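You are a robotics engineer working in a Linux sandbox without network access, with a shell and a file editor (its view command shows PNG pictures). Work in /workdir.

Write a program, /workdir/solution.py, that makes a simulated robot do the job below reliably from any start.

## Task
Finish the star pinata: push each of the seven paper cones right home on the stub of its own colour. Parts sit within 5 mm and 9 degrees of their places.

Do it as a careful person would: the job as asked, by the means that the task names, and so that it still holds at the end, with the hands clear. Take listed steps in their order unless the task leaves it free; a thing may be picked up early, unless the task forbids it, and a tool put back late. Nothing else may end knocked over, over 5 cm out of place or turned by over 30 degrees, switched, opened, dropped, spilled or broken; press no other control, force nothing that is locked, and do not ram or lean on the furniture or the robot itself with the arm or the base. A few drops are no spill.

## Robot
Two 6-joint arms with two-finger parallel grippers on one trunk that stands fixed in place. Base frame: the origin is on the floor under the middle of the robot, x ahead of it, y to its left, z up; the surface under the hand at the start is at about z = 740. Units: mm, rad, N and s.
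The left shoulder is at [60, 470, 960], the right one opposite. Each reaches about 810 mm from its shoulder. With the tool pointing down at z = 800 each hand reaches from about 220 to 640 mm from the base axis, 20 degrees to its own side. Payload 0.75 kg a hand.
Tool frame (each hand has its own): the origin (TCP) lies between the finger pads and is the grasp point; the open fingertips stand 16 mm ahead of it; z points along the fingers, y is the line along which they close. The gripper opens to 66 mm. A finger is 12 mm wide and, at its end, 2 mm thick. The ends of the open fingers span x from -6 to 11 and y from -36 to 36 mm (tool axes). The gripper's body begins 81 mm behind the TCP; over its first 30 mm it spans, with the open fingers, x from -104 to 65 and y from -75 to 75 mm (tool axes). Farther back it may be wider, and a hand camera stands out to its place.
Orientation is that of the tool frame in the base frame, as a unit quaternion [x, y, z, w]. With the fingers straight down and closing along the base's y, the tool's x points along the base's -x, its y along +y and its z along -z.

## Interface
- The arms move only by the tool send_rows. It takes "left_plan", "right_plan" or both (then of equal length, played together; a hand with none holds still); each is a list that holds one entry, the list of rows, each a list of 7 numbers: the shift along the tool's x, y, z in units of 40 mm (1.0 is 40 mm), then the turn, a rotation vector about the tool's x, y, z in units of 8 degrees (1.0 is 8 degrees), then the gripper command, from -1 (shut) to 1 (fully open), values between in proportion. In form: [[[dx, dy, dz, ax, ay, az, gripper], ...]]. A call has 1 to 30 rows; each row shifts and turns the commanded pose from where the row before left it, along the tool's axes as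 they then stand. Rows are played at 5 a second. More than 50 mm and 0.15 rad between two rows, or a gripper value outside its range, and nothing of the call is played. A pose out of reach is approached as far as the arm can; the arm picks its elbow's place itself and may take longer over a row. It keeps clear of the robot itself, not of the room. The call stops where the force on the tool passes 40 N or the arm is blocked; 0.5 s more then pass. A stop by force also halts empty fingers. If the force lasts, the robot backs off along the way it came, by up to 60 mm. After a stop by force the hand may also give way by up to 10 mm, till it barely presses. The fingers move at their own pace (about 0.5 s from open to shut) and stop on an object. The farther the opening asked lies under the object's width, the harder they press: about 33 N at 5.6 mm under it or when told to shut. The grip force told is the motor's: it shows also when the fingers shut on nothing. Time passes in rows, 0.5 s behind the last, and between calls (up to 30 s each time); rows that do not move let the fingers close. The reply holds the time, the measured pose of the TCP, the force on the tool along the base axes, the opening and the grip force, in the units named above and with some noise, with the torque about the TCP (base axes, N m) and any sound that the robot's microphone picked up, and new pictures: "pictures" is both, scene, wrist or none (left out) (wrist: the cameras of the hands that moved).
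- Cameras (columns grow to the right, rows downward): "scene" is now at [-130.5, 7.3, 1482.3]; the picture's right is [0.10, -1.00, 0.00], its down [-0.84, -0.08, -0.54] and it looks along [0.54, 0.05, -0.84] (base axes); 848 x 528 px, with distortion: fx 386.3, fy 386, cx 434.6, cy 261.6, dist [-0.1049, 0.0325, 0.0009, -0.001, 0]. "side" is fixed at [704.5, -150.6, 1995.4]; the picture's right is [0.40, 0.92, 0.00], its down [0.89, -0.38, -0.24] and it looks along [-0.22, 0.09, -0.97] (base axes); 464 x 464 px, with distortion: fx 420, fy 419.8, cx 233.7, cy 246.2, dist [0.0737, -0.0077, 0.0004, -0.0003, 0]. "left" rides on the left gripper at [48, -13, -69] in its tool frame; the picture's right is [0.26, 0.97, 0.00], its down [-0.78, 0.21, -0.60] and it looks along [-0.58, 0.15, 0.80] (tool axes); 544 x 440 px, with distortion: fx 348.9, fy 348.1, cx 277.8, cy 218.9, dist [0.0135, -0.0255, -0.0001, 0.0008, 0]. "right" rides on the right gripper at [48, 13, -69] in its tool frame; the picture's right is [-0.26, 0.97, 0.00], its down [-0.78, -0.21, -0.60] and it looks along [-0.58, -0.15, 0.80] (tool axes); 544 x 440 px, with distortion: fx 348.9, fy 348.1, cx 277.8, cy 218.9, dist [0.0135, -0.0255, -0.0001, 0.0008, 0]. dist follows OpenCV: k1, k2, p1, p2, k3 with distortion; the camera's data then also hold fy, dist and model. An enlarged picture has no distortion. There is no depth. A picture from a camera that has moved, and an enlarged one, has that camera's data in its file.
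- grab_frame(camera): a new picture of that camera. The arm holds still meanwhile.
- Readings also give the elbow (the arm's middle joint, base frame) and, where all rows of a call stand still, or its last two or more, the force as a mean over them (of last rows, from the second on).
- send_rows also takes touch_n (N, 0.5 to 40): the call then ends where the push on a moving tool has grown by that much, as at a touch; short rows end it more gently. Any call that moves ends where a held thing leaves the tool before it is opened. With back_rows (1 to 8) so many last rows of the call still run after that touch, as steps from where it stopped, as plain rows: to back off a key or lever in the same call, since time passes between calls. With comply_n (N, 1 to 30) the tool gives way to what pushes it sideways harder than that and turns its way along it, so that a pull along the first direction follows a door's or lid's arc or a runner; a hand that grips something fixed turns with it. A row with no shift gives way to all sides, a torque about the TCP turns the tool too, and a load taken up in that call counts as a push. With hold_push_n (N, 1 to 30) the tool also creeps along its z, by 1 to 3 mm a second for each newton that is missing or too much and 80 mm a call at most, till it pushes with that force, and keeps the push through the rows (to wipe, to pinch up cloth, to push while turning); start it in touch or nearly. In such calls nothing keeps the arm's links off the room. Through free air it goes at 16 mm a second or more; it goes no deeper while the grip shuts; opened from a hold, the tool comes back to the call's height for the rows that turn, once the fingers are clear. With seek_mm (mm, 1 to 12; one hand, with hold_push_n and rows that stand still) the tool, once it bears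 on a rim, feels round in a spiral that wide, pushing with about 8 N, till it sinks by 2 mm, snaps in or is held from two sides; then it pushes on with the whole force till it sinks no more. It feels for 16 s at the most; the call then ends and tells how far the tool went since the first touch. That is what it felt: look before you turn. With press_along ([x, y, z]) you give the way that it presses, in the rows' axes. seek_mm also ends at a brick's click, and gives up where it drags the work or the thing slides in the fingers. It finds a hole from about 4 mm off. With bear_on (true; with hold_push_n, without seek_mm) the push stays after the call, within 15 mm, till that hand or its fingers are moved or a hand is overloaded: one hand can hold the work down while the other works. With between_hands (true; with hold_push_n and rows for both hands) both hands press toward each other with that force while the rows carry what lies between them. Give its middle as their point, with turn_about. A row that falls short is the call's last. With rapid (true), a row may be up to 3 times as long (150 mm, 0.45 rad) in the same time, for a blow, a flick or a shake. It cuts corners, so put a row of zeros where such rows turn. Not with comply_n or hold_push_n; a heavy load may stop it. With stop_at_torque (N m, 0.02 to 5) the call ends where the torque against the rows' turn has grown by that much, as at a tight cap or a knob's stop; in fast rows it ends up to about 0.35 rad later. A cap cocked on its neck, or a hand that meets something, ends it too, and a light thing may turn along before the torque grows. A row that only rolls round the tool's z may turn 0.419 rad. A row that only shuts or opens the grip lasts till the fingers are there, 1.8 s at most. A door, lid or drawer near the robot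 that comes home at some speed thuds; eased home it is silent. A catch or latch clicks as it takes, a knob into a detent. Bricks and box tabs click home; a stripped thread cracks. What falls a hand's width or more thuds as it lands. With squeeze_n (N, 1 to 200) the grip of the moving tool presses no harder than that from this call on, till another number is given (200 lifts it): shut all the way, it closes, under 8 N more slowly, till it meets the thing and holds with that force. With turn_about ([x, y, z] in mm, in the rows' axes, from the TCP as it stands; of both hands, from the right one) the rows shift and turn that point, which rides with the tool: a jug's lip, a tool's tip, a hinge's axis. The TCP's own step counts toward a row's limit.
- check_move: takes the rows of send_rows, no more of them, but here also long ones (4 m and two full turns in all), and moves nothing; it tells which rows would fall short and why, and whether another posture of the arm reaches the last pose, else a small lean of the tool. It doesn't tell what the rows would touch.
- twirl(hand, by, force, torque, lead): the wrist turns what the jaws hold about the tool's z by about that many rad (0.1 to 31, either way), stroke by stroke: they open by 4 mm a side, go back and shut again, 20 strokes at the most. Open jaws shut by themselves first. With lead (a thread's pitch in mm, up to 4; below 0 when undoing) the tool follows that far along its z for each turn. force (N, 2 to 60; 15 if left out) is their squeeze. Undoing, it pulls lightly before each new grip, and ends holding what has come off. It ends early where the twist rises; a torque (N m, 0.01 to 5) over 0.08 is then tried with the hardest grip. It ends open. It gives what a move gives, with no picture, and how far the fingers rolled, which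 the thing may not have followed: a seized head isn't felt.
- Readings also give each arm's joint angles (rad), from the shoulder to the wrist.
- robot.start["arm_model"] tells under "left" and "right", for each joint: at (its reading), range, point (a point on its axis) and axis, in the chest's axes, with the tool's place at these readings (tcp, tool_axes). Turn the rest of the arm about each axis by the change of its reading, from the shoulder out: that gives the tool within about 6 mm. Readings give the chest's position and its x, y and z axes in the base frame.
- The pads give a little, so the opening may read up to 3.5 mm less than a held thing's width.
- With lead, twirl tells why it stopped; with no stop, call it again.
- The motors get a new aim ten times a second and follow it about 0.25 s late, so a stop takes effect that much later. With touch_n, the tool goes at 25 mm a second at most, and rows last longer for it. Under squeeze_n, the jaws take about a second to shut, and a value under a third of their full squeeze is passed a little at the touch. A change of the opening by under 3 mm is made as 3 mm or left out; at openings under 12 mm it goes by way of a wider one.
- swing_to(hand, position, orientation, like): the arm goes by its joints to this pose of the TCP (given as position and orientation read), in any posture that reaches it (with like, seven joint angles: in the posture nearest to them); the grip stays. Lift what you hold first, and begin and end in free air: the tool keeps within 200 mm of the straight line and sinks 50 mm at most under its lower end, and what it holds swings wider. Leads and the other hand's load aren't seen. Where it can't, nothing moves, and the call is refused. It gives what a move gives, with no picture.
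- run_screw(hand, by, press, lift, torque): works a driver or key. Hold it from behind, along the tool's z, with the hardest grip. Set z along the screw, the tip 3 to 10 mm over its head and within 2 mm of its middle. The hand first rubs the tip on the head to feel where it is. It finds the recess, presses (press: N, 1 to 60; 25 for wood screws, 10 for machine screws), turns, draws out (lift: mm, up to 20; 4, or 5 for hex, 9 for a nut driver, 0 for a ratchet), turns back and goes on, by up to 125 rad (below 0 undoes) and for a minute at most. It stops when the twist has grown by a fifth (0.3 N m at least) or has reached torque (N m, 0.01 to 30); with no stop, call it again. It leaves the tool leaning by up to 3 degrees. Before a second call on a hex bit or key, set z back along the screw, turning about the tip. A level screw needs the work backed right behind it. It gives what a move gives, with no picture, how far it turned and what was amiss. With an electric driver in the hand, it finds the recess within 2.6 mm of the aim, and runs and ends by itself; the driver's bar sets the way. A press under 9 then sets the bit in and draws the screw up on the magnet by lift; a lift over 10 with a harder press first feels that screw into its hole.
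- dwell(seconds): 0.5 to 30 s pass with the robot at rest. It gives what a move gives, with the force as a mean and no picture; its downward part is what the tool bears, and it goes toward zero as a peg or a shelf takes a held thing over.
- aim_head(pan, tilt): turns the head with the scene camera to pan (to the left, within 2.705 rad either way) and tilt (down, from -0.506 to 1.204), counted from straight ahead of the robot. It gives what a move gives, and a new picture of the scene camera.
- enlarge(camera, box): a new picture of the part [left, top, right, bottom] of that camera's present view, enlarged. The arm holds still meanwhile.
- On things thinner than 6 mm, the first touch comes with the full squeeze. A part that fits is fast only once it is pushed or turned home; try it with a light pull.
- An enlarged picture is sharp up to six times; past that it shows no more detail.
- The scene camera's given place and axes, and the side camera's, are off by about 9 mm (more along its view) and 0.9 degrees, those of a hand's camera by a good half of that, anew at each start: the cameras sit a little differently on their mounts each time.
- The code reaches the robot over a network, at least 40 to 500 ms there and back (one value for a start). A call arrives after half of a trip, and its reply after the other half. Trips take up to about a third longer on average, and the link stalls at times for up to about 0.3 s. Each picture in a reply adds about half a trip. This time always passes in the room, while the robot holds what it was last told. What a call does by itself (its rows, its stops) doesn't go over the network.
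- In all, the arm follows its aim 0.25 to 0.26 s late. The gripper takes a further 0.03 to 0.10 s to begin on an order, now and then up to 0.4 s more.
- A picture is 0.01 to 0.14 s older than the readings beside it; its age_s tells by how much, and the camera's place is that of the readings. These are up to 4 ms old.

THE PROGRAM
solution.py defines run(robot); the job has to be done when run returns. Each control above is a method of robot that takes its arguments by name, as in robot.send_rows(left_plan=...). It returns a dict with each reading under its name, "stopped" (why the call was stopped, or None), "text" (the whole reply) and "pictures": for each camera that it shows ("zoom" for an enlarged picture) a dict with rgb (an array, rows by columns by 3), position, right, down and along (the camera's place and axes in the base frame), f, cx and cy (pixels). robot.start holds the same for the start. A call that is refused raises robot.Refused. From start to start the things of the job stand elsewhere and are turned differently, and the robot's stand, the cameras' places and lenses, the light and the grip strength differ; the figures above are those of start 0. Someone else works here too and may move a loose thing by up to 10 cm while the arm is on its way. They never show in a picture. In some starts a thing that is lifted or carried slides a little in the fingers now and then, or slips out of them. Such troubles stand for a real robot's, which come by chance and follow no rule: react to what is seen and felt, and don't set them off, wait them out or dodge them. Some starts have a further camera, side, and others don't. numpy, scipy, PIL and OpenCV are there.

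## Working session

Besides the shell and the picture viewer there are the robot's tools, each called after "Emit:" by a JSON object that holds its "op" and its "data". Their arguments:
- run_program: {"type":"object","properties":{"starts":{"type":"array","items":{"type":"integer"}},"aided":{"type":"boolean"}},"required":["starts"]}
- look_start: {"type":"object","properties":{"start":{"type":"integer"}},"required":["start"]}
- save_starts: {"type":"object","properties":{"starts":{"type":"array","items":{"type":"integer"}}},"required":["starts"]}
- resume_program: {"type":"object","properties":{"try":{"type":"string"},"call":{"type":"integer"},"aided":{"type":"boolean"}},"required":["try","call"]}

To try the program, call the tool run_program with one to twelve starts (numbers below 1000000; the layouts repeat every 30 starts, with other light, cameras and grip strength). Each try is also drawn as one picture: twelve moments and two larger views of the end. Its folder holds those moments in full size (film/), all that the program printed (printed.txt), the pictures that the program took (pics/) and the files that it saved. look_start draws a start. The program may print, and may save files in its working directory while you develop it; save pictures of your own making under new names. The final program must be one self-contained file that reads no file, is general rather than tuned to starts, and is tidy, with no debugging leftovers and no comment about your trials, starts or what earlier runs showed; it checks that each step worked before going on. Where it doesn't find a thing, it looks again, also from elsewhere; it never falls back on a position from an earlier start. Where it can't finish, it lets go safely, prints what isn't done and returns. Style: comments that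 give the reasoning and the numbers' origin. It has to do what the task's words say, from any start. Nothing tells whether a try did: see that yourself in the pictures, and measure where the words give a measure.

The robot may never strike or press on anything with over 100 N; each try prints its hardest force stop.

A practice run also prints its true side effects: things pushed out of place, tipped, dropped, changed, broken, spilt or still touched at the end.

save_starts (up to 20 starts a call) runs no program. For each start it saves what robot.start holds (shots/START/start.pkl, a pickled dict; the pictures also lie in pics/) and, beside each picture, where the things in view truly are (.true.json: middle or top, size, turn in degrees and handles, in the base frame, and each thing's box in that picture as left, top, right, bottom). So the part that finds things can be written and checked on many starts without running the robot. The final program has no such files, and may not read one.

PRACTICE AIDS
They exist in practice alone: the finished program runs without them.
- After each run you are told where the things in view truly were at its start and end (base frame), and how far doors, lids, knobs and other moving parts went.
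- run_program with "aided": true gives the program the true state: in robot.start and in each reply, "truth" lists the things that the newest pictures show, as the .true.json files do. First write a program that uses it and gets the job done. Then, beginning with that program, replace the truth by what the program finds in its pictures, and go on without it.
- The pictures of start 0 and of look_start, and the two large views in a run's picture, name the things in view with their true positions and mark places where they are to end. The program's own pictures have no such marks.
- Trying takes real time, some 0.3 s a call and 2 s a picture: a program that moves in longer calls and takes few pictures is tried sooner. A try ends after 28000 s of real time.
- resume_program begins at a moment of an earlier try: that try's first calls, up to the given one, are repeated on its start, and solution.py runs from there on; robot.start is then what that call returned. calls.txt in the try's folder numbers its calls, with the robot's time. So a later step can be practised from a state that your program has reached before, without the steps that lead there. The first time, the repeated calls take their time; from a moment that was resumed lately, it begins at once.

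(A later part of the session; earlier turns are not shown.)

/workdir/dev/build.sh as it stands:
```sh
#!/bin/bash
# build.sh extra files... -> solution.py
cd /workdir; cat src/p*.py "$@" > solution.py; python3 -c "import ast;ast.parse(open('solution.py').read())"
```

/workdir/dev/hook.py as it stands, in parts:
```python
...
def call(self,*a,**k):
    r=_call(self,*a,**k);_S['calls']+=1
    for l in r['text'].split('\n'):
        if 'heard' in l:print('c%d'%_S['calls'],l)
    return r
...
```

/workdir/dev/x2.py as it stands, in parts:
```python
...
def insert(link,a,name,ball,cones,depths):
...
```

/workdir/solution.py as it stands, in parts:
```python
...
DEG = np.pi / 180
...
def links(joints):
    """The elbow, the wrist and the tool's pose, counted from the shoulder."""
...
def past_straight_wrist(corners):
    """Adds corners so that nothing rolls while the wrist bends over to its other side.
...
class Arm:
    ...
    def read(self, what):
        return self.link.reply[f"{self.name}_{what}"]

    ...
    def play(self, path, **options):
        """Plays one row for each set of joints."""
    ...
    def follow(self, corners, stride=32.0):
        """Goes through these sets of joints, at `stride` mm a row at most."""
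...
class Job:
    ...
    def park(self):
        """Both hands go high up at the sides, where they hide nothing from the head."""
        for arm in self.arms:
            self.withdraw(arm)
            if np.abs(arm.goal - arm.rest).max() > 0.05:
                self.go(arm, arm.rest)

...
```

Emit:
{"op": "run_program", "data": {"starts": [2,7], "aided": true}}

```text
start 2: the program ran to its end; ended at 728 s after 406 calls; force stops 0; side effects: none; picture: runs/017_start2/film.png
truly, at the start (base frame, mm): pinata ball middle [504.0, 33.0, 849.0], turned 59.0 degrees; paper cone middle [476.0, -409.0, 801.0], turned 1.0 degrees; paper cone middle [572.0, 308.0, 801.0], turned 96.0 degrees; paper cone middle [323.0, -171.0, 801.0], turned 39.0 degrees; paper cone middle [576.0, -221.0, 801.0], turned 160.0 degrees; paper cone middle [389.0, 272.0, 801.0], turned -122.0 degrees; paper cone middle [703.0, 344.0, 801.0], turned -133.0 degrees; paper cone middle [460.0, 283.0, 801.0], turned -93.0 degrees; steamer lid middle [495.0, 825.0, 766.0], turned -90.0 degrees; steamer rack middle [385.0, 1020.0, 814.0], turned -90.0 degrees
truly, at the end (base frame, mm): pinata ball middle [369.0, -8.0, 849.0], turned 147.0 degrees; paper cone middle [266.0, 60.0, 904.0], turned 85.0 degrees; paper cone middle [259.0, -64.0, 904.0], turned 95.0 degrees; paper cone middle [363.0, -131.0, 904.0], turned -129.0 degrees; paper cone middle [472.0, -75.0, 904.0], turned 85.0 degrees; paper cone middle [479.0, 47.0, 905.0], turned -131.0 degrees; paper cone middle [376.0, 115.0, 904.0], turned -65.0 degrees; paper cone middle [370.0, -8.0, 988.0], turned -86.0 degrees
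-0.1  0.7  0. ] gap 42.1
c364 t647 see_held red 0.86 [-1.2  0.4 -1.1] [-0.1  0.4  0. ] gap 42.1
c364 t647 see_ball 0.88 [ 0.8 -1.6  0.2] [-0.7 -0.9 -0.5]
      errors left 6 [-0.1 -0.   0.1  2.6  0.8  0.6] [6.  0.6 3. ] [ 0.   0.4 -0. ]
c369 t654 see_held red 0.88 [-1.1  0.4 -1.2] [-0.2  0.6  0. ] gap 42.1
c369 t654 see_ball 0.91 [0.2 0.1 0.3] [ 0.1 -0.1  0. ]
c372 t657 see_held red 0.84 [-1.   0.5 -1.2] [-0.2  0.6  0. ] gap 42.1
c372 t657 see_ball 0.68 [-0.5  0.2 -0.4] [-0.   0.2  0.2]
c375 t661 see_held red 0.85 [-0.9  0.5 -1.1] [-0.2  0.4  0. ] gap 42.1
c375 t661 see_ball 0.61 [ 0.1  0.2 -0.4] [ 0. -0.  0.]
c375 t661 push red [ 0.8  0.5 25.7] [-0.9  0. ] lag [-0.7 -0.3 -1.3] F [1.9, -1.4, 3.5] true [-2.8  0.6 25.4] 2
c377 t665 see_held red 0.86 [-1.8  0.3 -0.9] [-0.2  1.8 -0. ] gap 42.9
c377 t665 see_ball 0.81 [-0.6  0.9 -0.6] [-0.1 -0.1 -0. ]
c377 t665 push red [1.6 0.7 1.1] [0.6 0. ] lag [-1.5 -0.3 -4.1] F [0.4, -0.7, 6.7] true [-0.5  0.8  0.4] 0
c384 t678 ball 0.967741935483871
c384 t678 SURVEY ball [379.1  -1.3] -32.9 loose  seated ye[-0.1  0.5  1.7][3.7 0.5] gr[-0.   0.6  2.1][4.7 0.8] or[0.  0.2 2.5][ 3.8 -0. ] pi[-0.  -0.7  3. ][2.8 0.9] pu[ 0.  -0.5  1.6][ 4.5 -1. ] bl[-0.  -0.2  2. ][ 3.1 -0.3] re[0.2 0.2 2.4][-0.9 -0.6] missing [] leaf [ 885. -222.]
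    true ball [369.  -8.] -33 ye [ 4.1 -0.   2.4] 72 gr [ 4.  -0.6  2.2] 72 or [ 4.  -0.9  2.4] 72 pi [ 4.  -0.9  2.4] 72 pu [ 4.  -1.6  2.2] 72 bl [ 3.  -0.9  2.3] 71 re [0.8 0.5 0.4] 0
c385 t678 plan pink left 21 [-54.3   5.6 126.5 101.3 -21.9  16.7]
c388 t691 see_ball 0.92 [-4.8 -0.2  0.2] [ 0.9  1.8 -2.2]
c392 t700 see_cone pink 0.97 [-3.7 -3.6 -2. ] [-1.5 -2.3  0.1]
c394 t702 see_cone pink 0.97 [ 0.3  0.5 -0.3] [-0.  -0.2  0.4]
c398 t709 see_held pink 0.82 [0.4 0.6 0. ] [-0.3  0.5  0. ] gap 42.5
c398 t709 see_ball 0.71 [-0.3  1.4 -0.6] [-0.   0.  -0.1]
c398 t709 push pink [1.5 0.8 1.1] [1.  0.9] lag [-0.5  0.5  1.6] F [-2.3, 3.2, 1.7] true [ 3.8 -0.1  1.9] 72
c405 t726 ball 0.9680851063829787
c405 t726 SURVEY ball [379.   -1.6] -32.7 loose  seated ye[0.  0.5 1.8][3.6 0.3] gr[-0.   0.6  2.1][4.8 0.8] or[0.1 0.2 2.6][ 3.9 -0. ] pi[ 0.1 -0.5  2.6][2.3 0.3] pu[ 0.  -0.5  1.6][ 4.6 -1. ] bl[-0.  -0.2  2.1][ 3.2 -0.4] re[0.2 0.2 2.4][-1.  -0.6] missing [] leaf [ 885. -222.]
    true ball [369.  -8.] -33 ye [ 4.1 -0.   2.4] 72 gr [3.9 0.4 2.1] 72 or [ 3.8 -0.1  1.9] 72 pi [ 4.  -0.9  2.4] 72 pu [ 4.  -0.6  2.2] 72 bl [ 3.  -0.9  2.3] 71 re [0.8 0.5 0.4] 0
All seven cones are home.
real 918 calls 406

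start 7: the program ran to its end; ended at 690 s after 430 calls; force stops 0; side effects: none; picture: runs/017_start7/film.png
truly, at the start (base frame, mm): pinata ball middle [389.0, -3.0, 849.0], turned -115.0 degrees; paper cone middle [506.0, -531.0, 801.0], turned 158.0 degrees; paper cone middle [390.0, 306.0, 801.0], turned 46.0 degrees; paper cone middle [365.0, -212.0, 801.0], turned 123.0 degrees; paper cone middle [530.0, -394.0, 801.0], turned -121.0 degrees; paper cone middle [311.0, 207.0, 801.0], turned -106.0 degrees; paper cone middle [516.0, 338.0, 801.0], turned -7.0 degrees; paper cone middle [471.0, 235.0, 801.0], turned 81.0 degrees
truly, at the end (base frame, mm): pinata ball middle [394.0, 4.0, 849.0], turned 150.0 degrees; paper cone middle [289.0, 63.0, 906.0], turned -114.0 degrees; paper cone middle [288.0, -59.0, 904.0], turned -34.0 degrees; paper cone middle [395.0, -120.0, 904.0], turned -2.0 degrees; paper cone middle [502.0, -57.0, 904.0], turned -111.0 degrees; paper cone middle [500.0, 66.0, 904.0], turned -51.0 degrees; paper cone middle [395.0, 127.0, 904.0], turned 89.0 degrees; paper cone middle [394.0, 3.0, 988.0], turned 92.0 degrees; steamer lid middle [495.0, 725.0, 766.0], turned -90.0 degrees
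] gap 42.3
c393 t625 see_ball 0.85 [ 0.7 -0.4 -0.1] [ 0.   0.1 -0. ]
c396 t628 see_held red 0.82 [1.  1.3 0.1] [-0.2  0.6  0. ] gap 42.3
c396 t628 see_ball 0.67 [-0.3  0.5 -0.2] [0.  0.2 0.2]
c399 t631 see_held red 0.85 [ 1.1  1.4 -0. ] [-0.2  0.7  0. ] gap 42.0
c399 t631 see_ball 0.57 [ 0.1  0.4 -0.4] [ 0. -0. -0.]
c399 t631 push red [ 0.6  0.5 26.2] [-0.3  0.1] lag [-0.5 -0.6 -1.9] F [1.9, -1.4, 3.8] true [-3.6  0.2 25.4] 2
c401 t635 see_held red 0.84 [0.3 1.2 0.2] [-0.   0.1  0. ] gap 42.9
c401 t635 see_ball 0.78 [-0.5  0.5 -0.5] [-0. -0.  0.]
c401 t635 push red [1.7 0.3 1.9] [-1.1 -0. ] lag [-1.4  0.1 -5.6] F [0.9, -0.9, 5.5] true [-2.2 -0.1  0.4] 2
c403 t637 see_held red 0.82 [-0.2  1.5  0.6] [-0.4  3.7  0. ] gap 42.9
c403 t637 see_ball 0.78 [-0.1  0.1 -0.4] [ 0. -0.  0.]
c403 t637 push red [2.2 0.3 0.7] [2.3 0.5] lag [-1.7  0.6 -8. ] F [-1.7, 3.0, 7.8] true [ 0.   0.  -0.6] 0
c409 t648 ball 0.9627659574468085
c409 t648 SURVEY ball [374.3  12. ] -30.0 loose  seated ye[0.5 0.5 2.2][ 1.9 -0.2] gr[-0.1  0.7  2.2][4.9 0.6] or[0.1 0.1 2.9][4.8 1.2] pi[ 0.5 -0.8  3.4][1.1 1.6] pu[ 0.  -0.4  2.1][ 4.5 -2. ] bl[-0.2 -0.8  2.4][4.3 0.4] re[ 0.7 -0.3  1.8][-1.3 -0.8] missing [] leaf [ 803. -496.]
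    true ball [395.   4.] -30 ye [4.1 0.2 2.6] 72 gr [4.3 0.  2.9] 72 or [4.  0.7 2.1] 72 pi [ 4.1 -0.2  2.6] 72 pu [ 3.9 -2.   2. ] 72 bl [ 4.  -0.7  2.1] 72 re [ 0.5 -0.9  0.4] 0
c410 t648 plan pink left 22 [-52.4   6.8 124.7 102.  -20.1  15.2]
c413 t659 see_ball 0.89 [-2.8  0.9 -0.5] [ 0.7  1.8 -1.7]
      errors left 9 [-0.2 -0.6  0.5  0.9 -0.6  1.4] [-20.7   6.6   2.3] [ 0.9 -0.2 -0. ]
c416 t665 see_cone pink 0.93 [ 0.1 -3.5 -1.7] [-1.8 -3.  -0.3]
c418 t667 see_cone pink 0.81 [0.6 0.4 0.5] [ 0.1 -0.3  0.5]
c422 t673 see_held pink 0.51 [ 2.2  0.9 -1.5] [-1.6 -2.1 -0. ] gap 43.5
c422 t673 see_ball 0.77 [-1.5  0.4 -0.4] [ 0.  -0.   0.2]
c422 t673 push pink [2.  1.7 0.3] [-2.4  1.5] lag [0.3 1.  0.2] F [-1.8, 2.7, 0.9] true [0.5 1.9 1.5] 69
c429 t689 ball 0.973404255319149
c429 t689 SURVEY ball [373.6  11.7] -29.4 loose  seated ye[0.5 0.8 2. ][ 1.8 -0.5] gr[-0.   0.6  1.9][4.8 1. ] or[0.  0.3 2.7][4.4 0.7] pi[ 0.9 -0.1  2.8][-2.4  1.4] pu[-0.  -0.5  2.2][ 4.2 -1.8] bl[-0.1 -0.6  2.3][4.2 0.2] re[ 0.7 -0.1  1.4][-1.2 -0.7] missing [] leaf [ 803. -496.]
    true ball [394.   4.] -30 ye [4.  1.6 2.3] 72 gr [4.3 1.  2.9] 72 or [4.3 1.2 2.9] 72 pi [1.1 1.4 0.4] 68 pu [ 3.9 -1.   2. ] 72 bl [3.8 0.7 1.8] 72 re [ 0.5 -0.9  0.4] 0
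All seven cones are home.
real 912 calls 430
```

```bash
cd /workdir && for r in 017_start2 017_start7; do echo == $r; grep -E "push|true ball|Trouble|stroke|carry|heard" runs/$r/printed.txt | cut -c1-200; done; echo; cat runs/013_start3/printed.txt | cut -c1-200 | tail -40
```

```text
== 017_start2
    true ball [504.  33.] -121 
    true ball [504.  33.] -121 
    true ball [504.  33.] -121 
c49 t59 stroke left to [390.   0.] -30 25 [-31.1  27.9  73.9 -38.9  54.5  63.9]
c68 t101 carry lag [-11.3  -9.8  12.6] [-1.3 -0.3 -0.9] F [9.7, -7.0, -3.2] 32.4 ([393.0, 4.0, 850.0], 61.0, 0)
c70 t104 carry lag [ 5.2 -3.7 12. ] [-1.5 -0.7  0.8] F [-6.3, 6.1, -6.5] 32.0 ([376.0, -3.0, 850.0], 59.0, 0)
c73 t116 carry lag [ 4.9 -0.6  0.2] [-0.8 -0.9  0.9] F [-4.1, 0.8, 7.8] 31.6 ([374.0, -7.0, 850.0], 145.0, 0)
    true ball [373.  -6.] -35 
c116 t183 push yellow [ 0.3  1.5 27.2] [-0.6 -0.2] lag [ 1.6  1.6 -1.8] F [0.8, -6.8, -1.5] true [-1.  -0.1 27.2] 69
c118 t187 push yellow [-0.   0.8  1. ] [-1.2 -0.2] lag [ 4.9  3.1 -2.2] F [0.3, -6.9, -0.8] true [0.1 0.2 0.6] 68
    true ball [373.  -6.] -35 ye [1.  0.2 0.3] 68
c156 t258 push green [ 0.5  0.1 23.9] [ 0.5 -0.1] lag [-0.4  0.4  1. ] F [-3.8, -5.6, 0.0] true [ 1.   0.4 24.2] 69
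c158 t262 push green [1.4 0.3 0.7] [-0.1  0. ] lag [-0.9  3.7  1. ] F [-5.9, -10.6, 3.4] true [ 1.5 -0.4  1.3] 68
    true ball [374.  -5.] -35 ye [1.7 1.5 1.9] 69 gr [2.7 0.7 1.8] 69
c205 t345 push orange [ 1.9 -1.7 26.6] [-0.2 -0.2] lag [-2.5  1.9  1.5] F [8.0, 5.0, -1.9] true [ 2.2 -0.6 27.1] 68
c207 t349 push orange [ 0.9 -0.6  0.9] [-0.3 -0.7] lag [-4.9  3.3 -0.5] F [8.5, 4.1, -1.0] true [ 1.4 -0.6  1.1] 68
    true ball [374.  -5.] -35 ye [2.6 1.5 1.5] 70 gr [2.7 0.7 1.8] 70 or [2.7 1.4 1.7] 70
Trouble: the right arm has not come to the posture that was planned.
    true ball [374.  -5.] -35 ye [2.6 1.5 1.5] 70 gr [2.7 0.7 1.8] 70 or [2.7 1.4 1.7] 70
c255 t436 push pink [-0.1  0.5 26.8] [-0.1 -0.1] lag [ 2.4 -1.4 -1.3] F [1.0, 9.8, -2.2] true [-0.   2.5 27. ] 68
c257 t440 push pink [ 0.6 -0.4  0.7] [-0.4 -0.4] lag [ 4.8 -3.4 -2.5] F [0.9, 9.8, -1.5] true [-0.6 -0.5  1.6] 68
    true ball [374.  -6.] -34 ye [ 4.1 -0.1  2.4] 72 gr [ 3.6 -0.5  1.4] 71 or [2.8 0.7 2. ] 71 pi [ 2.7 -0.7  1.7] 70
c293 t505 push purple [ 0.6  0.5 23.9] [ 0.5 -0.2] lag [ 0.  -0.5  0.8] F [-2.7, 4.5, 0.6] true [-0.4 -0.1 23.5] 68
c295 t509 push purple [ 0.7 -0.6  1.1] [ 0.  -0.1] lag [-2.7 -2.4 -0.2] F [-3.0, 5.5, 1.4] true [ 0.2 -0.5  0.8] 68
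    true ball [375.  -7.] -35 ye [ 4.1 -0.2  2.4] 72 gr [ 4.1 -0.2  2.4] 72 or [ 4.1 -0.2  2.4] 72 pi [ 3.8 -0.8  1.7] 71 pu [ 1.1 -1.5  0.5] 68
c335 t591 push blue [-0.4  2.3 28. ] [-0.4  0.6] lag [-2.9 -3.5  0.3] F [10.8, -5.4, -2.2] true [ 1.3  2.6 27.6] 69
c337 t595 push blue [ 1.3  0.2 18.8] [-15.5   2.1] lag [-19.  -12.4  -8.5] F [11.4, -3.5, 1.7] true [-6.5 14.4 16.4] 61
c339 t598 push blue [ 1.4 -0.4 -2.6] [-6.4 -0. ] lag [-18.7 -11.6  -8.8] F [9.8, -2.3, 1.6] true [ 0.3 -0.9  1. ] 68
    true ball [369.  -8.] -33 ye [ 4.1 -0.   2.4] 72 gr [ 4.  -0.6  2.2] 72 or [ 4.4 -0.4  3.2] 72 pi [ 4.  -0.9  2.4] 72 pu [ 2.7 -1.6  1.7] 70 bl [ 2.6 -0.5  1.5] 69
c375 t661 push red [ 0.8  0.5 25.7] [-0.9  0. ] lag [-0.7 -0.3 -1.3] F [1.9, -1.4, 3.5] true [-2.8  0.6 25.4] 2
c377 t665 push red [1.6 0.7 1.1] [0.6 0. ] lag [-1.5 -0.3 -4.1] F [0.4, -0.7, 6.7] true [-0.5  0.8  0.4] 0
    true ball [369.  -8.] -33 ye [ 4.1 -0.   2.4] 72 gr [ 4.  -0.6  2.2] 72 or [ 4.  -0.9  2.4] 72 pi [ 4.  -0.9  2.4] 72 pu [ 4.  -1.6  2.2] 72 bl [ 3.  -0.9  2.3] 71 re [0.8 0.5 0.4] 0
c398 t709 push pink [1.5 0.8 1.1] [1.  0.9] lag [-0.5  0.5  1.6] F [-2.3, 3.2, 1.7] true [ 3.8 -0.1  1.9] 72
    true ball [369.  -8.] -33 ye [ 4.1 -0.   2.4] 72 gr [3.9 0.4 2.1] 72 or [ 3.8 -0.1  1.9] 72 pi [ 4.  -0.9  2.4] 72 pu [ 4.  -0.6  2.2] 72 bl [ 3.  -0.9  2.3] 71 re [0.8 0.5 0.4] 0
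== 017_start7
    true ball [389.  -3.] 65 
    true ball [389.  -3.] 65 
    true ball [389.  -3.] 65 
c49 t54 stroke left to [368.8   5.5] -30 25 [-65.2  25.5  72.6  19.5  67.3 -58.3]
c66 t97 carry lag [-4.1 -3.7  2.2] [-0.5 -0.9 -1. ] F [2.3, 1.7, 8.7] 32.2 ([394.0, 3.0, 850.0], 149.0, 0)
    true ball [394.   3.] -31 
c109 t161 push yellow [ 1.1 -1.  26.2] [0.1 0.1] lag [2.  1.2 0.4] F [1.3, -8.1, -1.8] true [ 1.6  0.1 25.7] 68
c111 t164 push yellow [0.5 0.  1.7] [-0.5 -0.1] lag [ 5.   3.2 -2.9] F [1.9, -8.5, -2.2] true [0.5 0.2 1.5] 68
c113 t166 push yellow [0.7 0.2 0.9] [-0.7 -0.3] lag [ 7.5  4.8 -4. ] F [-0.4, -6.4, -0.9] true [-0.  -0.2  0.3] 68
    true ball [394.   3.] -31 ye [1.4 0.2 1.2] 69
c153 t228 push green [ 0.1  0.4 25.9] [ 0.1 -0.2] lag [-0.2  2.  -0.2] F [-3.5, -4.2, -0.5] true [-0.7  0.5 25.4] 68
c155 t231 push green [0.3 0.6 1.2] [0.3 0.2] lag [-0.9  5.2  0.1] F [-4.6, -9.0, 3.7] true [-0.   1.1  0.3] 68
    true ball [395.   5.] -30 ye [2.9 0.7 2.2] 70 gr [2.6 0.  1.4] 69
c197 t295 push orange [ 0.9 -1.5 26.7] [-0.8  0.1] lag [-1.7  1.9  0.3] F [9.9, 6.7, -2.1] true [-0.2 -2.1 26.7] 67
c199 t298 push orange [ 0.6 -0.6  1.6] [-1.5  0.2] lag [-4.8  3.9 -1.2] F [9.7, 5.2, -1.7] true [-0.9 -2.2  0.9] 67
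c201 t300 push orange [ 0.9 -0.8  1.2] [-0.6  0.1] lag [-7.7  5.5 -2.3] F [9.7, 3.9, -1.0] true [ 0.4 -1.7  1.3] 68
    true ball [395.   5.] -30 ye [4.1 0.2 2.6] 72 gr [ 3.  -1.   2.4] 71 or [ 1.3 -1.7  0.9] 68
Trouble: the right arm has not come to the posture that was planned.
    true ball [395.   5.] -30 ye [4.1 0.2 2.6] 72 gr [ 3.  -1.   2.4] 71 or [ 1.3 -1.7  0.9] 68
c251 t371 push pink [ 1.2 -0.4 24.7] [ 0. -0.] lag [ 0.1 -1.   0.5] F [2.7, 8.8, -1.2] true [ 1.3 -0.4 25. ] 69
c253 t375 push pink [ 0.  -0.3  1. ] [-0.7  0.3] lag [ 3.2 -2.3 -1.2] F [1.6, 8.5, -1.9] true [0.3 0.5 1.2] 68
    true ball [395.   5.] -30 ye [4.1 0.2 2.6] 72 gr [ 4.3 -1.   2.9] 72 or [ 1.6 -1.2  1.7] 69 pi [ 1.4 -0.3  1.3] 69
c290 t438 push purple [ 1.6 -0.4 24.9] [ 0.2 -0. ] lag [-0.9 -1.5  0.6] F [-4.0, 4.6, 0.3] true [ 0.3 -2.  25. ] 69
c292 t441 push purple [ 1.6 -0.4  0.9] [-0.7 -0.1] lag [-2.6 -3.3  0.2] F [-4.5, 7.6, 2.7] true [ 0.4 -0.9  1.3] 68
    true ball [396.   4.] -31 ye [4.1 0.1 2.5] 72 gr [ 4.3 -0.8  2.9] 72 or [ 2.4 -0.4  1.1] 70 pi [2.8 0.1 1.9] 70 pu [ 1.3 -0.9  0.9] 69
Trouble: the left arm has not come to the posture that was planned.
    true ball [396.   4.] -31 ye [4.1 0.1 2.5] 72 gr [ 4.3 -0.8  2.9] 72 or [ 2.4 -0.4  1.1] 70 pi [2.8 0.1 1.9] 70 pu [ 1.3 -0.9  0.9] 69
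c321 t496 push pink [-0.6  1.8  1.2] [1.9 0.2] lag [0.3 0.6 0.5] F [-0.8, 2.5, 2.2] true [ 1.5 -0.4  1.4] 69
    true ball [395.   3.] -31 ye [3.8 0.6 1.7] 72 gr [3.9 0.1 2. ] 72 or [2.9 1.4 2.2] 71 pi [ 1.5 -0.4  1.4] 69 pu [ 2.6 -0.9  1.5] 70
c359 t565 push blue [-1.   0.4 27.5] [-0.2  0.1] lag [-2.1 -2.5 -1.1] F [8.6, -4.2, -2.2] true [ 0.1  1.9 27.4] 69
c361 t568 push blue [ 0.9 -0.   1.3] [-1.4 -0.2] lag [-5.  -4.6 -1.7] F [8.6, -4.3, -2.8] true [ 0.  -0.   0.4] 68
    true ball [395.   4.] -30 ye [ 4.  -0.7  2.1] 72 gr [3.9 0.  2. ] 72 or [3.6 0.2 1.3] 71 pi [2.7 0.2 1.7] 70 pu [2.6 0.  1.4] 70 bl [ 2.5 -1.   1.2] 70
Trouble: the left arm has not come to the posture that was planned.
    true ball [395.   4.] -30 ye [ 4.  -0.7  2.1] 72 gr [3.9 0.  2. ] 72 or [3.6 0.2 1.3] 71 pi [2.7 0.2 1.7] 70 pu [2.6 0.  1.4] 70 bl [ 2.5 -1.   1.2] 70
c399 t631 push red [ 0.6  0.5 26.2] [-0.3  0.1] lag [-0.5 -0.6 -1.9] F [1.9, -1.4, 3.8] true [-3.6  0.2 25.4] 2
c401 t635 push red [1.7 0.3 1.9] [-1.1 -0. ] lag [-1.4  0.1 -5.6] F [0.9, -0.9, 5.5] true [-2.2 -0.1  0.4] 2
c403 t637 push red [2.2 0.3 0.7] [2.3 0.5] lag [-1.7  0.6 -8. ] F [-1.7, 3.0, 7.8] true [ 0.   0.  -0.6] 0
    true ball [395.   4.] -30 ye [4.1 0.2 2.6] 72 gr [4.3 0.  2.9] 72 or [4.  0.7 2.1] 72 pi [ 4.1 -0.2  2.6] 72 pu [ 3.9 -2.   2. ] 72 bl [ 4.  -0.7  2.1] 72 re [ 0.5 -0.9  0.4] 0
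c422 t673 push pink [2.  1.7 0.3] [-2.4  1.5] lag [0.3 1.  0.2] F [-1.8, 2.7, 0.9] true [0.5 1.9 1.5] 69
    true ball [394.   4.] -30 ye [4.  1.6 2.3] 72 gr [4.3 1.  2.9] 72 or [4.3 1.2 2.9] 72 pi [1.1 1.4 0.4] 68 pu [ 3.9 -1.   2. ] 72 bl [3.8 0.7 1.8] 72 re [ 0.5 -0.9  0.4] 0

cone 0.5268817204301075 [ 0.5 -0.2  0.7] [-0.2  0.5 -0. ]
grip t280.6 left p [267.  187.1 762.3] err [ 0.7 -1.1  1.3] [-0.2  0.3  0.2] bias [ 0.1 -0.3  0.3 -0.1 -0.2  0.1] F [-2.3, 2.1, 0.8] gap 42.5 10.1 []
lift t283.5 left p [266.5 187.5 908.1] err [-0.6  0.4 -4.2] [0.2 0.4 0.1] bias [ 0.1 -0.3  0.3 -0.1 -0.2  0.1] F [-0.3, -0.4, -4.4] gap 42.5 10.3 []
held 0.43157894736842106 [0.4 1.4 1.2] [ 1.5  2.7 -1.7]
best 20.0 20.0 [-0.7  0.5  1.4 -1.   0.9  1.5]
held 0.6559139784946236 [ 0.6  1.5 -0.7] [-0.1  0.9  0.1]
ball 0.7204301075268817 [ 0.8 -0.9  1.2] [ 0.3 -0.5 -0.5]
   cone in stub [ -3.3  -0.5 128.5] [-1.2 -2.7 57.2]
s115 t304.1 left p [403.8  12.1 992.9] err [-1.4  0.5 -3. ] [0.4 0.6 0.1] bias [ 0.2 -1.1  0.6 -0.6 -0.2  0.4] F [0.6, -0.7, -3.1] gap 42.2 10.0 []
held 0.6129032258064516 [ 0.7  1.4 -0.8] [-0.   0.8  0. ]
ball 0.4406779661016949 [ 0.2  0.4 -0.3] [ 0.  -0.2 -0.1]
   cone in stub [ -0.1  -1.  113.1] [-0.1  0.7 57.3]
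aim 95 read [-0.5 -0.5 95.8] F [-0.7  1.2  3.5] 42.2 []
aim 80 read [ 1.   0.1 83.5] F [1.6 2.1 3.2] 42.5 []
aim 72 read [ 1.6  0.1 77.2] F [1.5 3.6 3.8] 42.9 []
aim 66 read [ 1.7  0.2 72.1] F [2.  3.1 3.8] 42.9 []
aim 60 read [ 1.5 -0.1 68.4] F [-1.  -2.5  9.1] 42.9 []
      truth ball [407.0, 13.0, 849.0] 61.0 0 red (array([-0.9, -0.5,  0.4]), 0)
aim 54 read [ 1.9  0.4 64.3] F [-0.5 -1.8 10.1] 42.9 []
aim 48 read [ 2.1  1.7 63.9] F [-2.7 -1.  12.9] 42.9 []
      truth ball [407.0, 13.0, 848.0] 61.0 0 red (array([-0.5,  0.9, -1.6]), 0)
aim 42 read [ 2.3  2.1 63.1] F [-3.  -6.2 17.3] 42.9 []
aim 36 read [ 3.4  3.  63.4] F [-4.2 -8.9 20.6] 42.9 []
      truth ball [407.0, 13.0, 848.0] 61.0 0 red (array([ 0.4,  1.4, -1.6]), 0)
aim 30 read [ 5.2  4.4 63. ] F [-5.3 -8.2 26.4] 42.9 []
      truth ball [407.0, 11.0, 849.0] 62.0 1 red (array([ 0.8,  2.7, -1.6]), 1)
aim 50 read [ 3.7  2.2 63.8] F [ 1.2 -1.8  6.3] 42.9 []
aim 65 read [ 2.4 -0.1 66.2] F [ 2.7  3.3 -2.9] 42.9 []
aim 75 read [ 1.7 -2.3 68. ] F [ 2.7  3.3 -5.9] 42.9 []
      truth ball [406.0, 14.0, 850.0] 61.0 1 red (array([ 0. , -0. ,  3.4]), 2)
aim 85 read [ 1.5 -2.6 77.4] F [ 2.   5.  -6.5] 42.9 []
      truth ball [406.0, 14.0, 850.0] 61.0 1 red (array([ 0.5, -0.9, 12.4]), 2)
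aim 70 read [ 3.2  0.  75.8] F [2.8 4.  3.2] 42.9 []
aim 60 read [ 3.   0.1 65.6] F [1.6 2.3 2.4] 42.9 []
      truth ball [407.0, 13.0, 849.0] 61.0 0 red (array([ 0.5, -0.9,  0.4]), 0)
aim 65 read [ 2.9 -0.1 65.9] F [ 3.4  3.2 -1.9] 42.9 []
open t342.6 left p [404.8  11.3 946. ] err [-0.8 -0.9  0.4] [0.3 0.3 0. ] bias [ 0.2 -0.6  0.2 -0.2  0.1  0.1] F [1.4, -1.5, -0.9] gap 59.9 0.0 []
      truth ball [407.0, 13.0, 849.0] 61.0 0 red (array([ 0.5, -0.9,  0.4]), 0)
      truth ball [407.0, 13.0, 849.0] 61.0 0 red (array([ 0.5, -0.9,  0.4]), 0)
      truth ball [407.0, 13.0, 849.0] 61.0 0 red (array([ 0.5, -0.9,  0.4]), 0)
```

View /workdir/runs/017_start7/film.png

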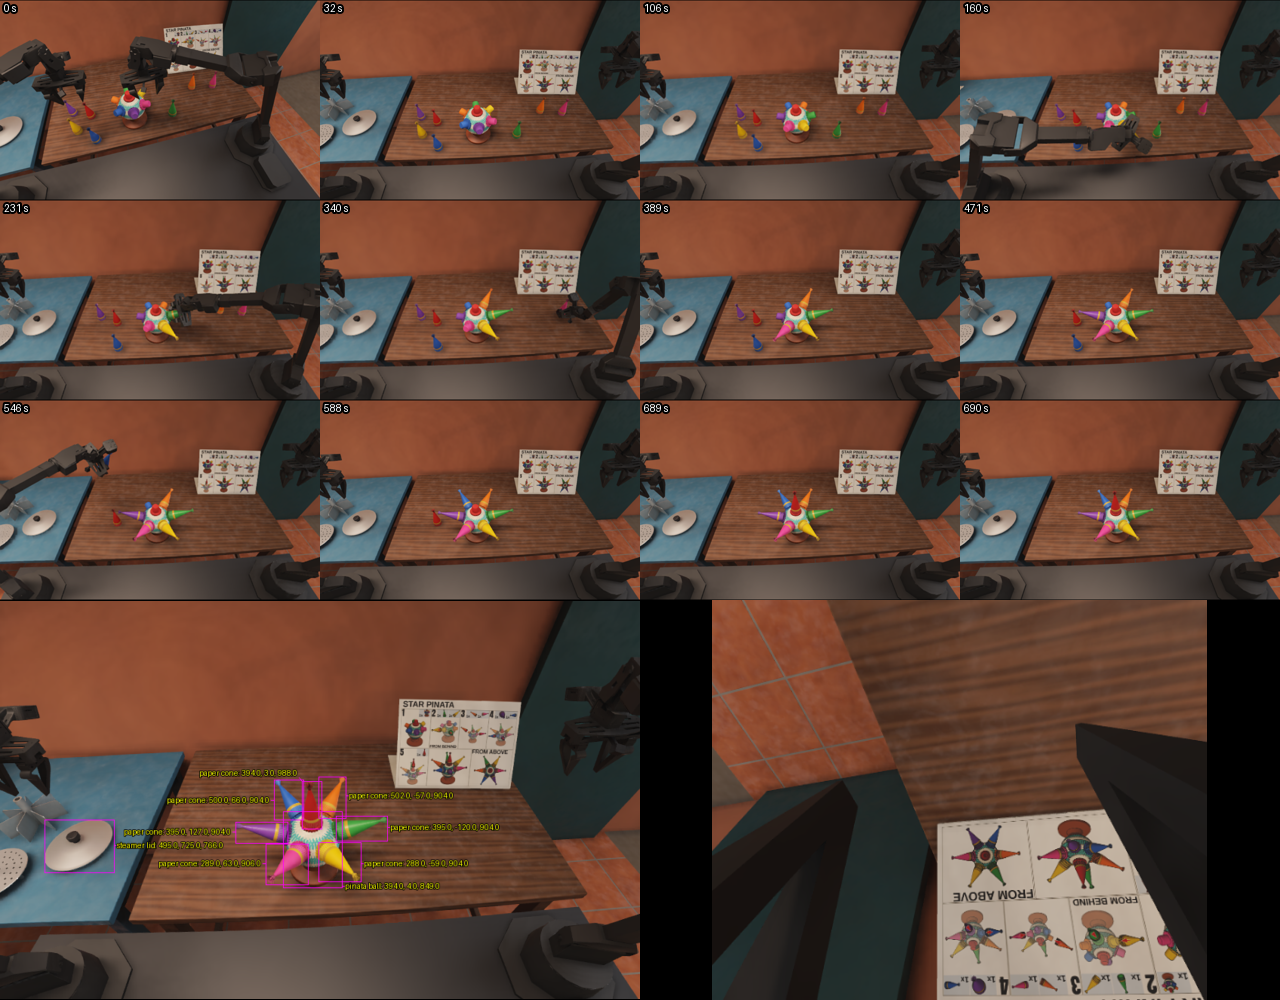

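```bash
cd /workdir; grep -n -B4 -A3 "posture" runs/017_start7/printed.txt runs/017_start2/printed.txt | cut -c1-190; sed -n 1,5p runs/017_start7/calls.txt | cut -c1-600; ls runs/017_start7 | grep -v jpg
```

```text
runs/017_start7/printed.txt-90-c207 t310 ball 0.7904564315352697
runs/017_start7/printed.txt-91-c211 t310 SURVEY ball [374.   12.5] -30.2 loose pi(487,-522) pu(495,346) bl(291,215) re(450,243) seated ye[0.5 0.4 2. ][ 1.6 -0.1] gr[0.2 0.3 1.5][3.6 1.5] or[
runs/017_start7/printed.txt-92-    true ball [395.   5.] -30 ye [4.1 0.2 2.6] 72 gr [ 3.  -1.   2.4] 71 or [ 1.3 -1.7  0.9] 68
runs/017_start7/printed.txt-93-c212 t310 plan pink right 24 [-23.2  22.  141.6 -38.2 -34.3  15.5]
runs/017_start7/printed.txt:94:Trouble: the right arm has not come to the posture that was planned.
runs/017_start7/printed.txt-95-c216 t320 ball 0.7871900826446281
runs/017_start7/printed.txt-96-c220 t320 SURVEY ball [374.   12.5] -30.2 loose pi(487,-522) pu(495,346) bl(291,215) re(450,243) seated ye[0.5 0.4 2. ][ 1.6 -0.1] gr[0.3 0.3 1.5][3.6 1.5] or[
runs/017_start7/printed.txt-97-    true ball [395.   5.] -30 ye [4.1 0.2 2.6] 72 gr [ 3.  -1.   2.4] 71 or [ 1.3 -1.7  0.9] 68
--
runs/017_start7/printed.txt-136-c299 t454 ball 0.8205882352941176
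runs/017_start7/printed.txt-137-c301 t454 SURVEY ball [375.   11.8] -31.2 loose bl(291,215) re(450,243) seated ye[0.6 0.5 2.2][ 1.6 -0.2] gr[-0.   0.6  2. ][4.8 0.9] or[0.1 0.1 1.4][2.3 0.5]
runs/017_start7/printed.txt-138-    true ball [396.   4.] -31 ye [4.1 0.1 2.5] 72 gr [ 4.3 -0.8  2.9] 72 or [ 2.4 -0.4  1.1] 70 pi [2.8 0.1 1.9] 70 pu [ 1.3 -0.9  0.9] 69
runs/017_start7/printed.txt-139-c302 t454 plan pink left 20 [-54.    6.6 120.5 132.9 -21.6  -8.6]
runs/017_start7/printed.txt:140:Trouble: the left arm has not come to the posture that was planned.
runs/017_start7/printed.txt-141-c307 t469 ball 0.8216374269005848
runs/017_start7/printed.txt-142-c309 t469 SURVEY ball [375.   11.8] -31.2 loose bl(291,215) re(450,243) seated ye[0.5 0.5 2.2][ 1.6 -0.2] gr[-0.   0.6  2. ][4.9 0.9] or[0.1 0.1 1.4][2.2 0.5]
runs/017_start7/printed.txt-143-    true ball [396.   4.] -31 ye [4.1 0.1 2.5] 72 gr [ 4.3 -0.8  2.9] 72 or [ 2.4 -0.4  1.1] 70 pi [2.8 0.1 1.9] 70 pu [ 1.3 -0.9  0.9] 69
--
runs/017_start7/printed.txt-172-c367 t578 ball 0.8167330677290837
runs/017_start7/printed.txt-173-c368 t578 SURVEY ball [374.3  12.1] -29.9 loose re(450,243) seated ye[0.6 0.4 2.1][ 1.8 -0.4] gr[0.1 0.5 2.1][4.8 0.6] or[0.1 0.  2.3][3.7 0.5] pi[ 0.7 -0.5  
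runs/017_start7/printed.txt-174-    true ball [395.   4.] -30 ye [ 4.  -0.7  2.1] 72 gr [3.9 0.  2. ] 72 or [3.6 0.2 1.3] 71 pi [2.7 0.2 1.7] 70 pu [2.6 0.  1.4] 70 bl [ 2.5 -1.   1.2] 70
runs/017_start7/printed.txt-175-c369 t578 plan red left 26 [-15.8  26.  133.   50.7 -31.2 -24.4]
runs/017_start7/printed.txt:176:Trouble: the left arm has not come to the posture that was planned.
runs/017_start7/printed.txt-177-c373 t588 ball 0.816
runs/017_start7/printed.txt-178-c374 t588 SURVEY ball [374.3  12.2] -29.9 loose re(450,242) seated ye[0.6 0.5 1.9][ 1.9 -0.3] gr[0.  0.5 2.1][4.8 0.6] or[0.1 0.  2.3][3.7 0.5] pi[ 0.7 -0.5  
runs/017_start7/printed.txt-179-    true ball [395.   4.] -30 ye [ 4.  -0.7  2.1] 72 gr [3.9 0.  2. ] 72 or [3.6 0.2 1.3] 71 pi [2.7 0.2 1.7] 70 pu [2.6 0.  1.4] 70 bl [ 2.5 -1.   1.2] 70
--
runs/017_start2/printed.txt-90-c221 t372 see_cone pink 0.98 [ 1.4 -2.3  2.9] [-0.3 -1.9 -0. ]
runs/017_start2/printed.txt-91-c225 t378 see_cone pink 1.00 [ 0.8 -0.2 -1.3] [0.2 0.2 0. ]
runs/017_start2/printed.txt-92-c227 t380 see_cone pink 0.99 [-0.2 -0.4 -0.5] [-0.1  0.3 -0. ]
runs/017_start2/printed.txt-93-c231 t390 see_held pink 0.90 [-0.5 -0.5  0.8] [ 0.1  0.4 -0. ] gap 42.1
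runs/017_start2/printed.txt:94:Trouble: the right arm has not come to the posture that was planned.
runs/017_start2/printed.txt-95-c237 t408 ball 0.7987804878048781
runs/017_start2/printed.txt-96-c240 t408 SURVEY ball [384.    1.3] -34.2 loose pu(710,353) bl(397,278) re(468,289) seated ye[0.3 0.4 1.8][ 1.3 -0. ] gr[0.3 0.2 1.1][2.8 0.7] or[ 0.2 -0.2  1.
runs/017_start2/printed.txt-97-    true ball [374.  -5.] -35 ye [2.6 1.5 1.5] 70 gr [2.7 0.7 1.8] 70 or [2.7 1.4 1.7] 70
1 3.8 s send_rows
2 8.3 s send_rows
3 8.4 s grab_frame
4 8.6 s grab_frame
5 10.0 s aim_head
calls.txt
film
film.png
fits.pkl
pics
printed.txt
solution.py
```

```bash
cd /workdir && cat > dev/x5.py <<'E'
def run(robot):
    job=Job(robot);job.park();link=job.link
    a=job.arms[0]
    def told():return np.delete(a.read("joint angles"), 2) * np.where([1, 0, 0, 1, 0, 1], -a.side, 1)
    print('rest',a.rest/DEG)
    for goal in ([-15.8,0,110,50.7,-31.2,-24.4],[-54,-10,110,132.9,-21.6,-8.6],[-23,0,120,-38,-34,15]):
        goal=np.array(goal)*DEG
        for tgt in (goal,a.rest):
            cs=past_straight_wrist([a.goal,tgt])[1:]
            for c in cs:
                try:
                    if a.goal[4]*c[4]<0:
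                        for q in np.linspace(a.goal,c,7)[1:]:
                            a.play([q]);print('   x',q/DEG,told()/DEG,link.reply['time'])
                    else:a.follow([c])
                except Trouble as e:print(e)
                print('corner',c/DEG,told()/DEG,link.reply['time'])
            print()
    for goal in ([-15.8,0,110,50.7,-31.2,-24.4],[-54,-10,110,132.9,-21.6,-8.6]):
        goal=np.array(goal)*DEG
        for tgt in (goal,a.rest):
            for stride in (32,):
                try:a.follow(past_straight_wrist([a.goal,tgt])[1:])
                except Trouble as e:print(e)
                print('whole',tgt/DEG,told()/DEG,link.reply['time'])
    for goal in ([-15.8,0,110,50.7,-31.2,-24.4],[-54,-10,110,132.9,-21.6,-8.6]):
        goal=np.array(goal)*DEG
        for tgt in (goal,a.rest):
            T=a.shoulder@links(tgt)[2];like=np.insert(tgt*np.where([1,0,0,1,0,1],-a.side,1),2,0)
            try:
                r=link.call('swing_to',hand='left',position=T[:3,3].tolist(),orientation=Rotation.from_matrix(T[:3,:3]).as_quat().tolist(),like=like.tolist())
                print(r['text'][:200])
            except Trouble as e:print(e)
            print('swing',tgt/DEG,told()/DEG,link.reply['time'])
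E
dev/build.sh dev/hook.py dev/x5.py; sed -i 's/^MAXT=7/MAXT=70/' solution.py
```

```text
(no output)
```

Emit:
{"op": "run_program", "data": {"starts": [7], "aided": true}}

```text
start 7: the program ran to its end; ended at 105 s after 48 calls; force stops 0; side effects: none; picture: runs/018_start7/film.png
truly, at the start (base frame, mm): pinata ball middle [389.0, -3.0, 849.0], turned -115.0 degrees; paper cone middle [506.0, -531.0, 801.0], turned 158.0 degrees; paper cone middle [390.0, 306.0, 801.0], turned 46.0 degrees; paper cone middle [365.0, -212.0, 801.0], turned 123.0 degrees; paper cone middle [530.0, -394.0, 801.0], turned -121.0 degrees; paper cone middle [311.0, 207.0, 801.0], turned -106.0 degrees; paper cone middle [516.0, 338.0, 801.0], turned -7.0 degrees; paper cone middle [471.0, 235.0, 801.0], turned 81.0 degrees
truly, at the end (base frame, mm): pinata ball middle [389.0, -3.0, 849.0], turned -115.0 degrees; paper cone middle [506.0, -531.0, 801.0], turned 158.0 degrees; paper cone middle [390.0, 306.0, 801.0], turned 46.0 degrees; paper cone middle [365.0, -212.0, 801.0], turned 123.0 degrees; paper cone middle [530.0, -394.0, 801.0], turned -121.0 degrees; paper cone middle [311.0, 207.0, 801.0], turned -106.0 degrees; paper cone middle [516.0, 338.0, 801.0], turned -7.0 degrees; paper cone middle [471.0, 235.0, 801.0], turned 81.0 degrees; steamer lid middle [495.0, 725.0, 766.0], turned -90.0 degrees
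5.4] [-17.8  -1.  116.2 -29.4 -16.   15.7] 49.0
corner [-17.9  -1.1 116.4 -28.1 -17.2  15.4] [-17.8  -1.  116.2 -29.4 -16.   15.7] 49.0
corner [-23.   0. 120. -38. -34.  15.] [-22.7  -0.1 120.3 -38.1 -33.3  14.3] 50.9

corner [-17.9  -1.1 116.4 -28.1 -17.2  15.4] [-17.8  -1.  116.9 -28.  -16.9  14.7] 52.7
   x [-16.1  -1.4 115.1 -28.1 -11.5  15.4] [-16.   -1.2 115.5 -29.1 -10.8  16.3] 53.5
   x [-14.4  -1.8 113.9 -28.1  -5.7  15.4] [-14.4  -1.6 114.2 -28.7  -5.   16.1] 54.6
   x [-12.7  -2.2 112.7 -28.1   0.   15.4] [-12.6  -1.9 113.2 -29.5   0.2  16.3] 55.4
   x [-10.9  -2.6 111.4 -28.1   5.7  15.4] [-10.9  -2.4 111.9 -27.6   5.9  14.7] 56.3
   x [ -9.2  -2.9 110.2 -28.1  11.5  15.4] [ -8.9  -2.8 110.9 -30.3  11.6  17.3] 57.3
   x [ -7.4  -3.3 108.9 -28.1  17.2  15.4] [ -7.3  -3.2 109.7 -29.1  17.2  16.2] 58.1
corner [ -7.4  -3.3 108.9 -28.1  17.2  15.4] [ -7.3  -3.2 109.7 -29.1  17.2  16.2] 58.1
corner [16.7 -8.4 91.8 -0.  96.6 16.7] [17.4 -8.1 92.2 -0.9 96.8 17.3] 61.6

the left arm has not come to the posture that was planned
whole [-15.8   0.  110.   50.7 -31.2 -24.4] [ -7.7  -2.1 106.1  29.6   0.5  -6.2] 66.5
whole [16.7 -8.4 91.8 -0.  96.6 16.7] [16.7 -8.  92.4 -0.2 96.1 17.1] 70.6
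whole [-54.  -10.  110.  132.9 -21.6  -8.6] [-54.5  -9.7 110.7 133.1 -21.3  -8.2] 80.9
whole [16.7 -8.4 91.8 -0.  96.6 16.7] [16.7 -7.6 92.  -0.2 96.6 17.1] 91.3
time: 94.6
left_position: [544.4, 251.5, 1155.9]
left_orientation: [0.361, 0.606, -0.101, 0.701]
left_wrist_force: [-0.5, -0.2, 1.9]
left_ft_torque: [0.03, 0.09, 0.12]
left_finger_gap: 66.1
left_grasp
swing [-15.8   0.  110.   50.7 -31.2 -24.4] [-15.7   0.3 110.1  50.6 -30.7 -23.8] 94.6
time: 97.8
left_position: [360.9, 560.0, 1090.0]
left_orientation: [0.002, 1.0, -0.004, -0.015]
left_wrist_force: [0.5, -0.2, -1.2]
left_ft_torque: [0.08, -0.16, 0.04]
left_finger_gap: 66.1
left_grasp
swing [16.7 -8.4 91.8 -0.  96.6 16.7] [16.6 -7.2 92.6  0.1 96.5 16.8] 97.8
time: 101.2
left_position: [296.8, 53.3, 1129.2]
left_orientation: [0.837, -0.075, 0.22, 0.495]
left_wrist_force: [0.5, -0.1, 1.0]
left_ft_torque: [-0.08, -0.06, 0.09]
left_finger_gap: 66.1
left_grasp
swing [-54.  -10.  110.  132.9 -21.6  -8.6] [-53.9  -9.8 110.2 132.7 -21.6  -8.3] 101.2
time: 104.7
left_position: [359.3, 559.6, 1094.9]
left_orientation: [0.002, 1.0, 0.0, -0.008]
left_wrist_force: [-4.3, -0.9, -3.6]
left_ft_torque: [0.07, -0.12, -0.03]
left_finger_gap: 66.1
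left_grasp
swing [16.7 -8.4 91.8 -0.  96.6 16.7] [16.5 -8.1 92.6  0.3 96.4 16.7] 104.7
```

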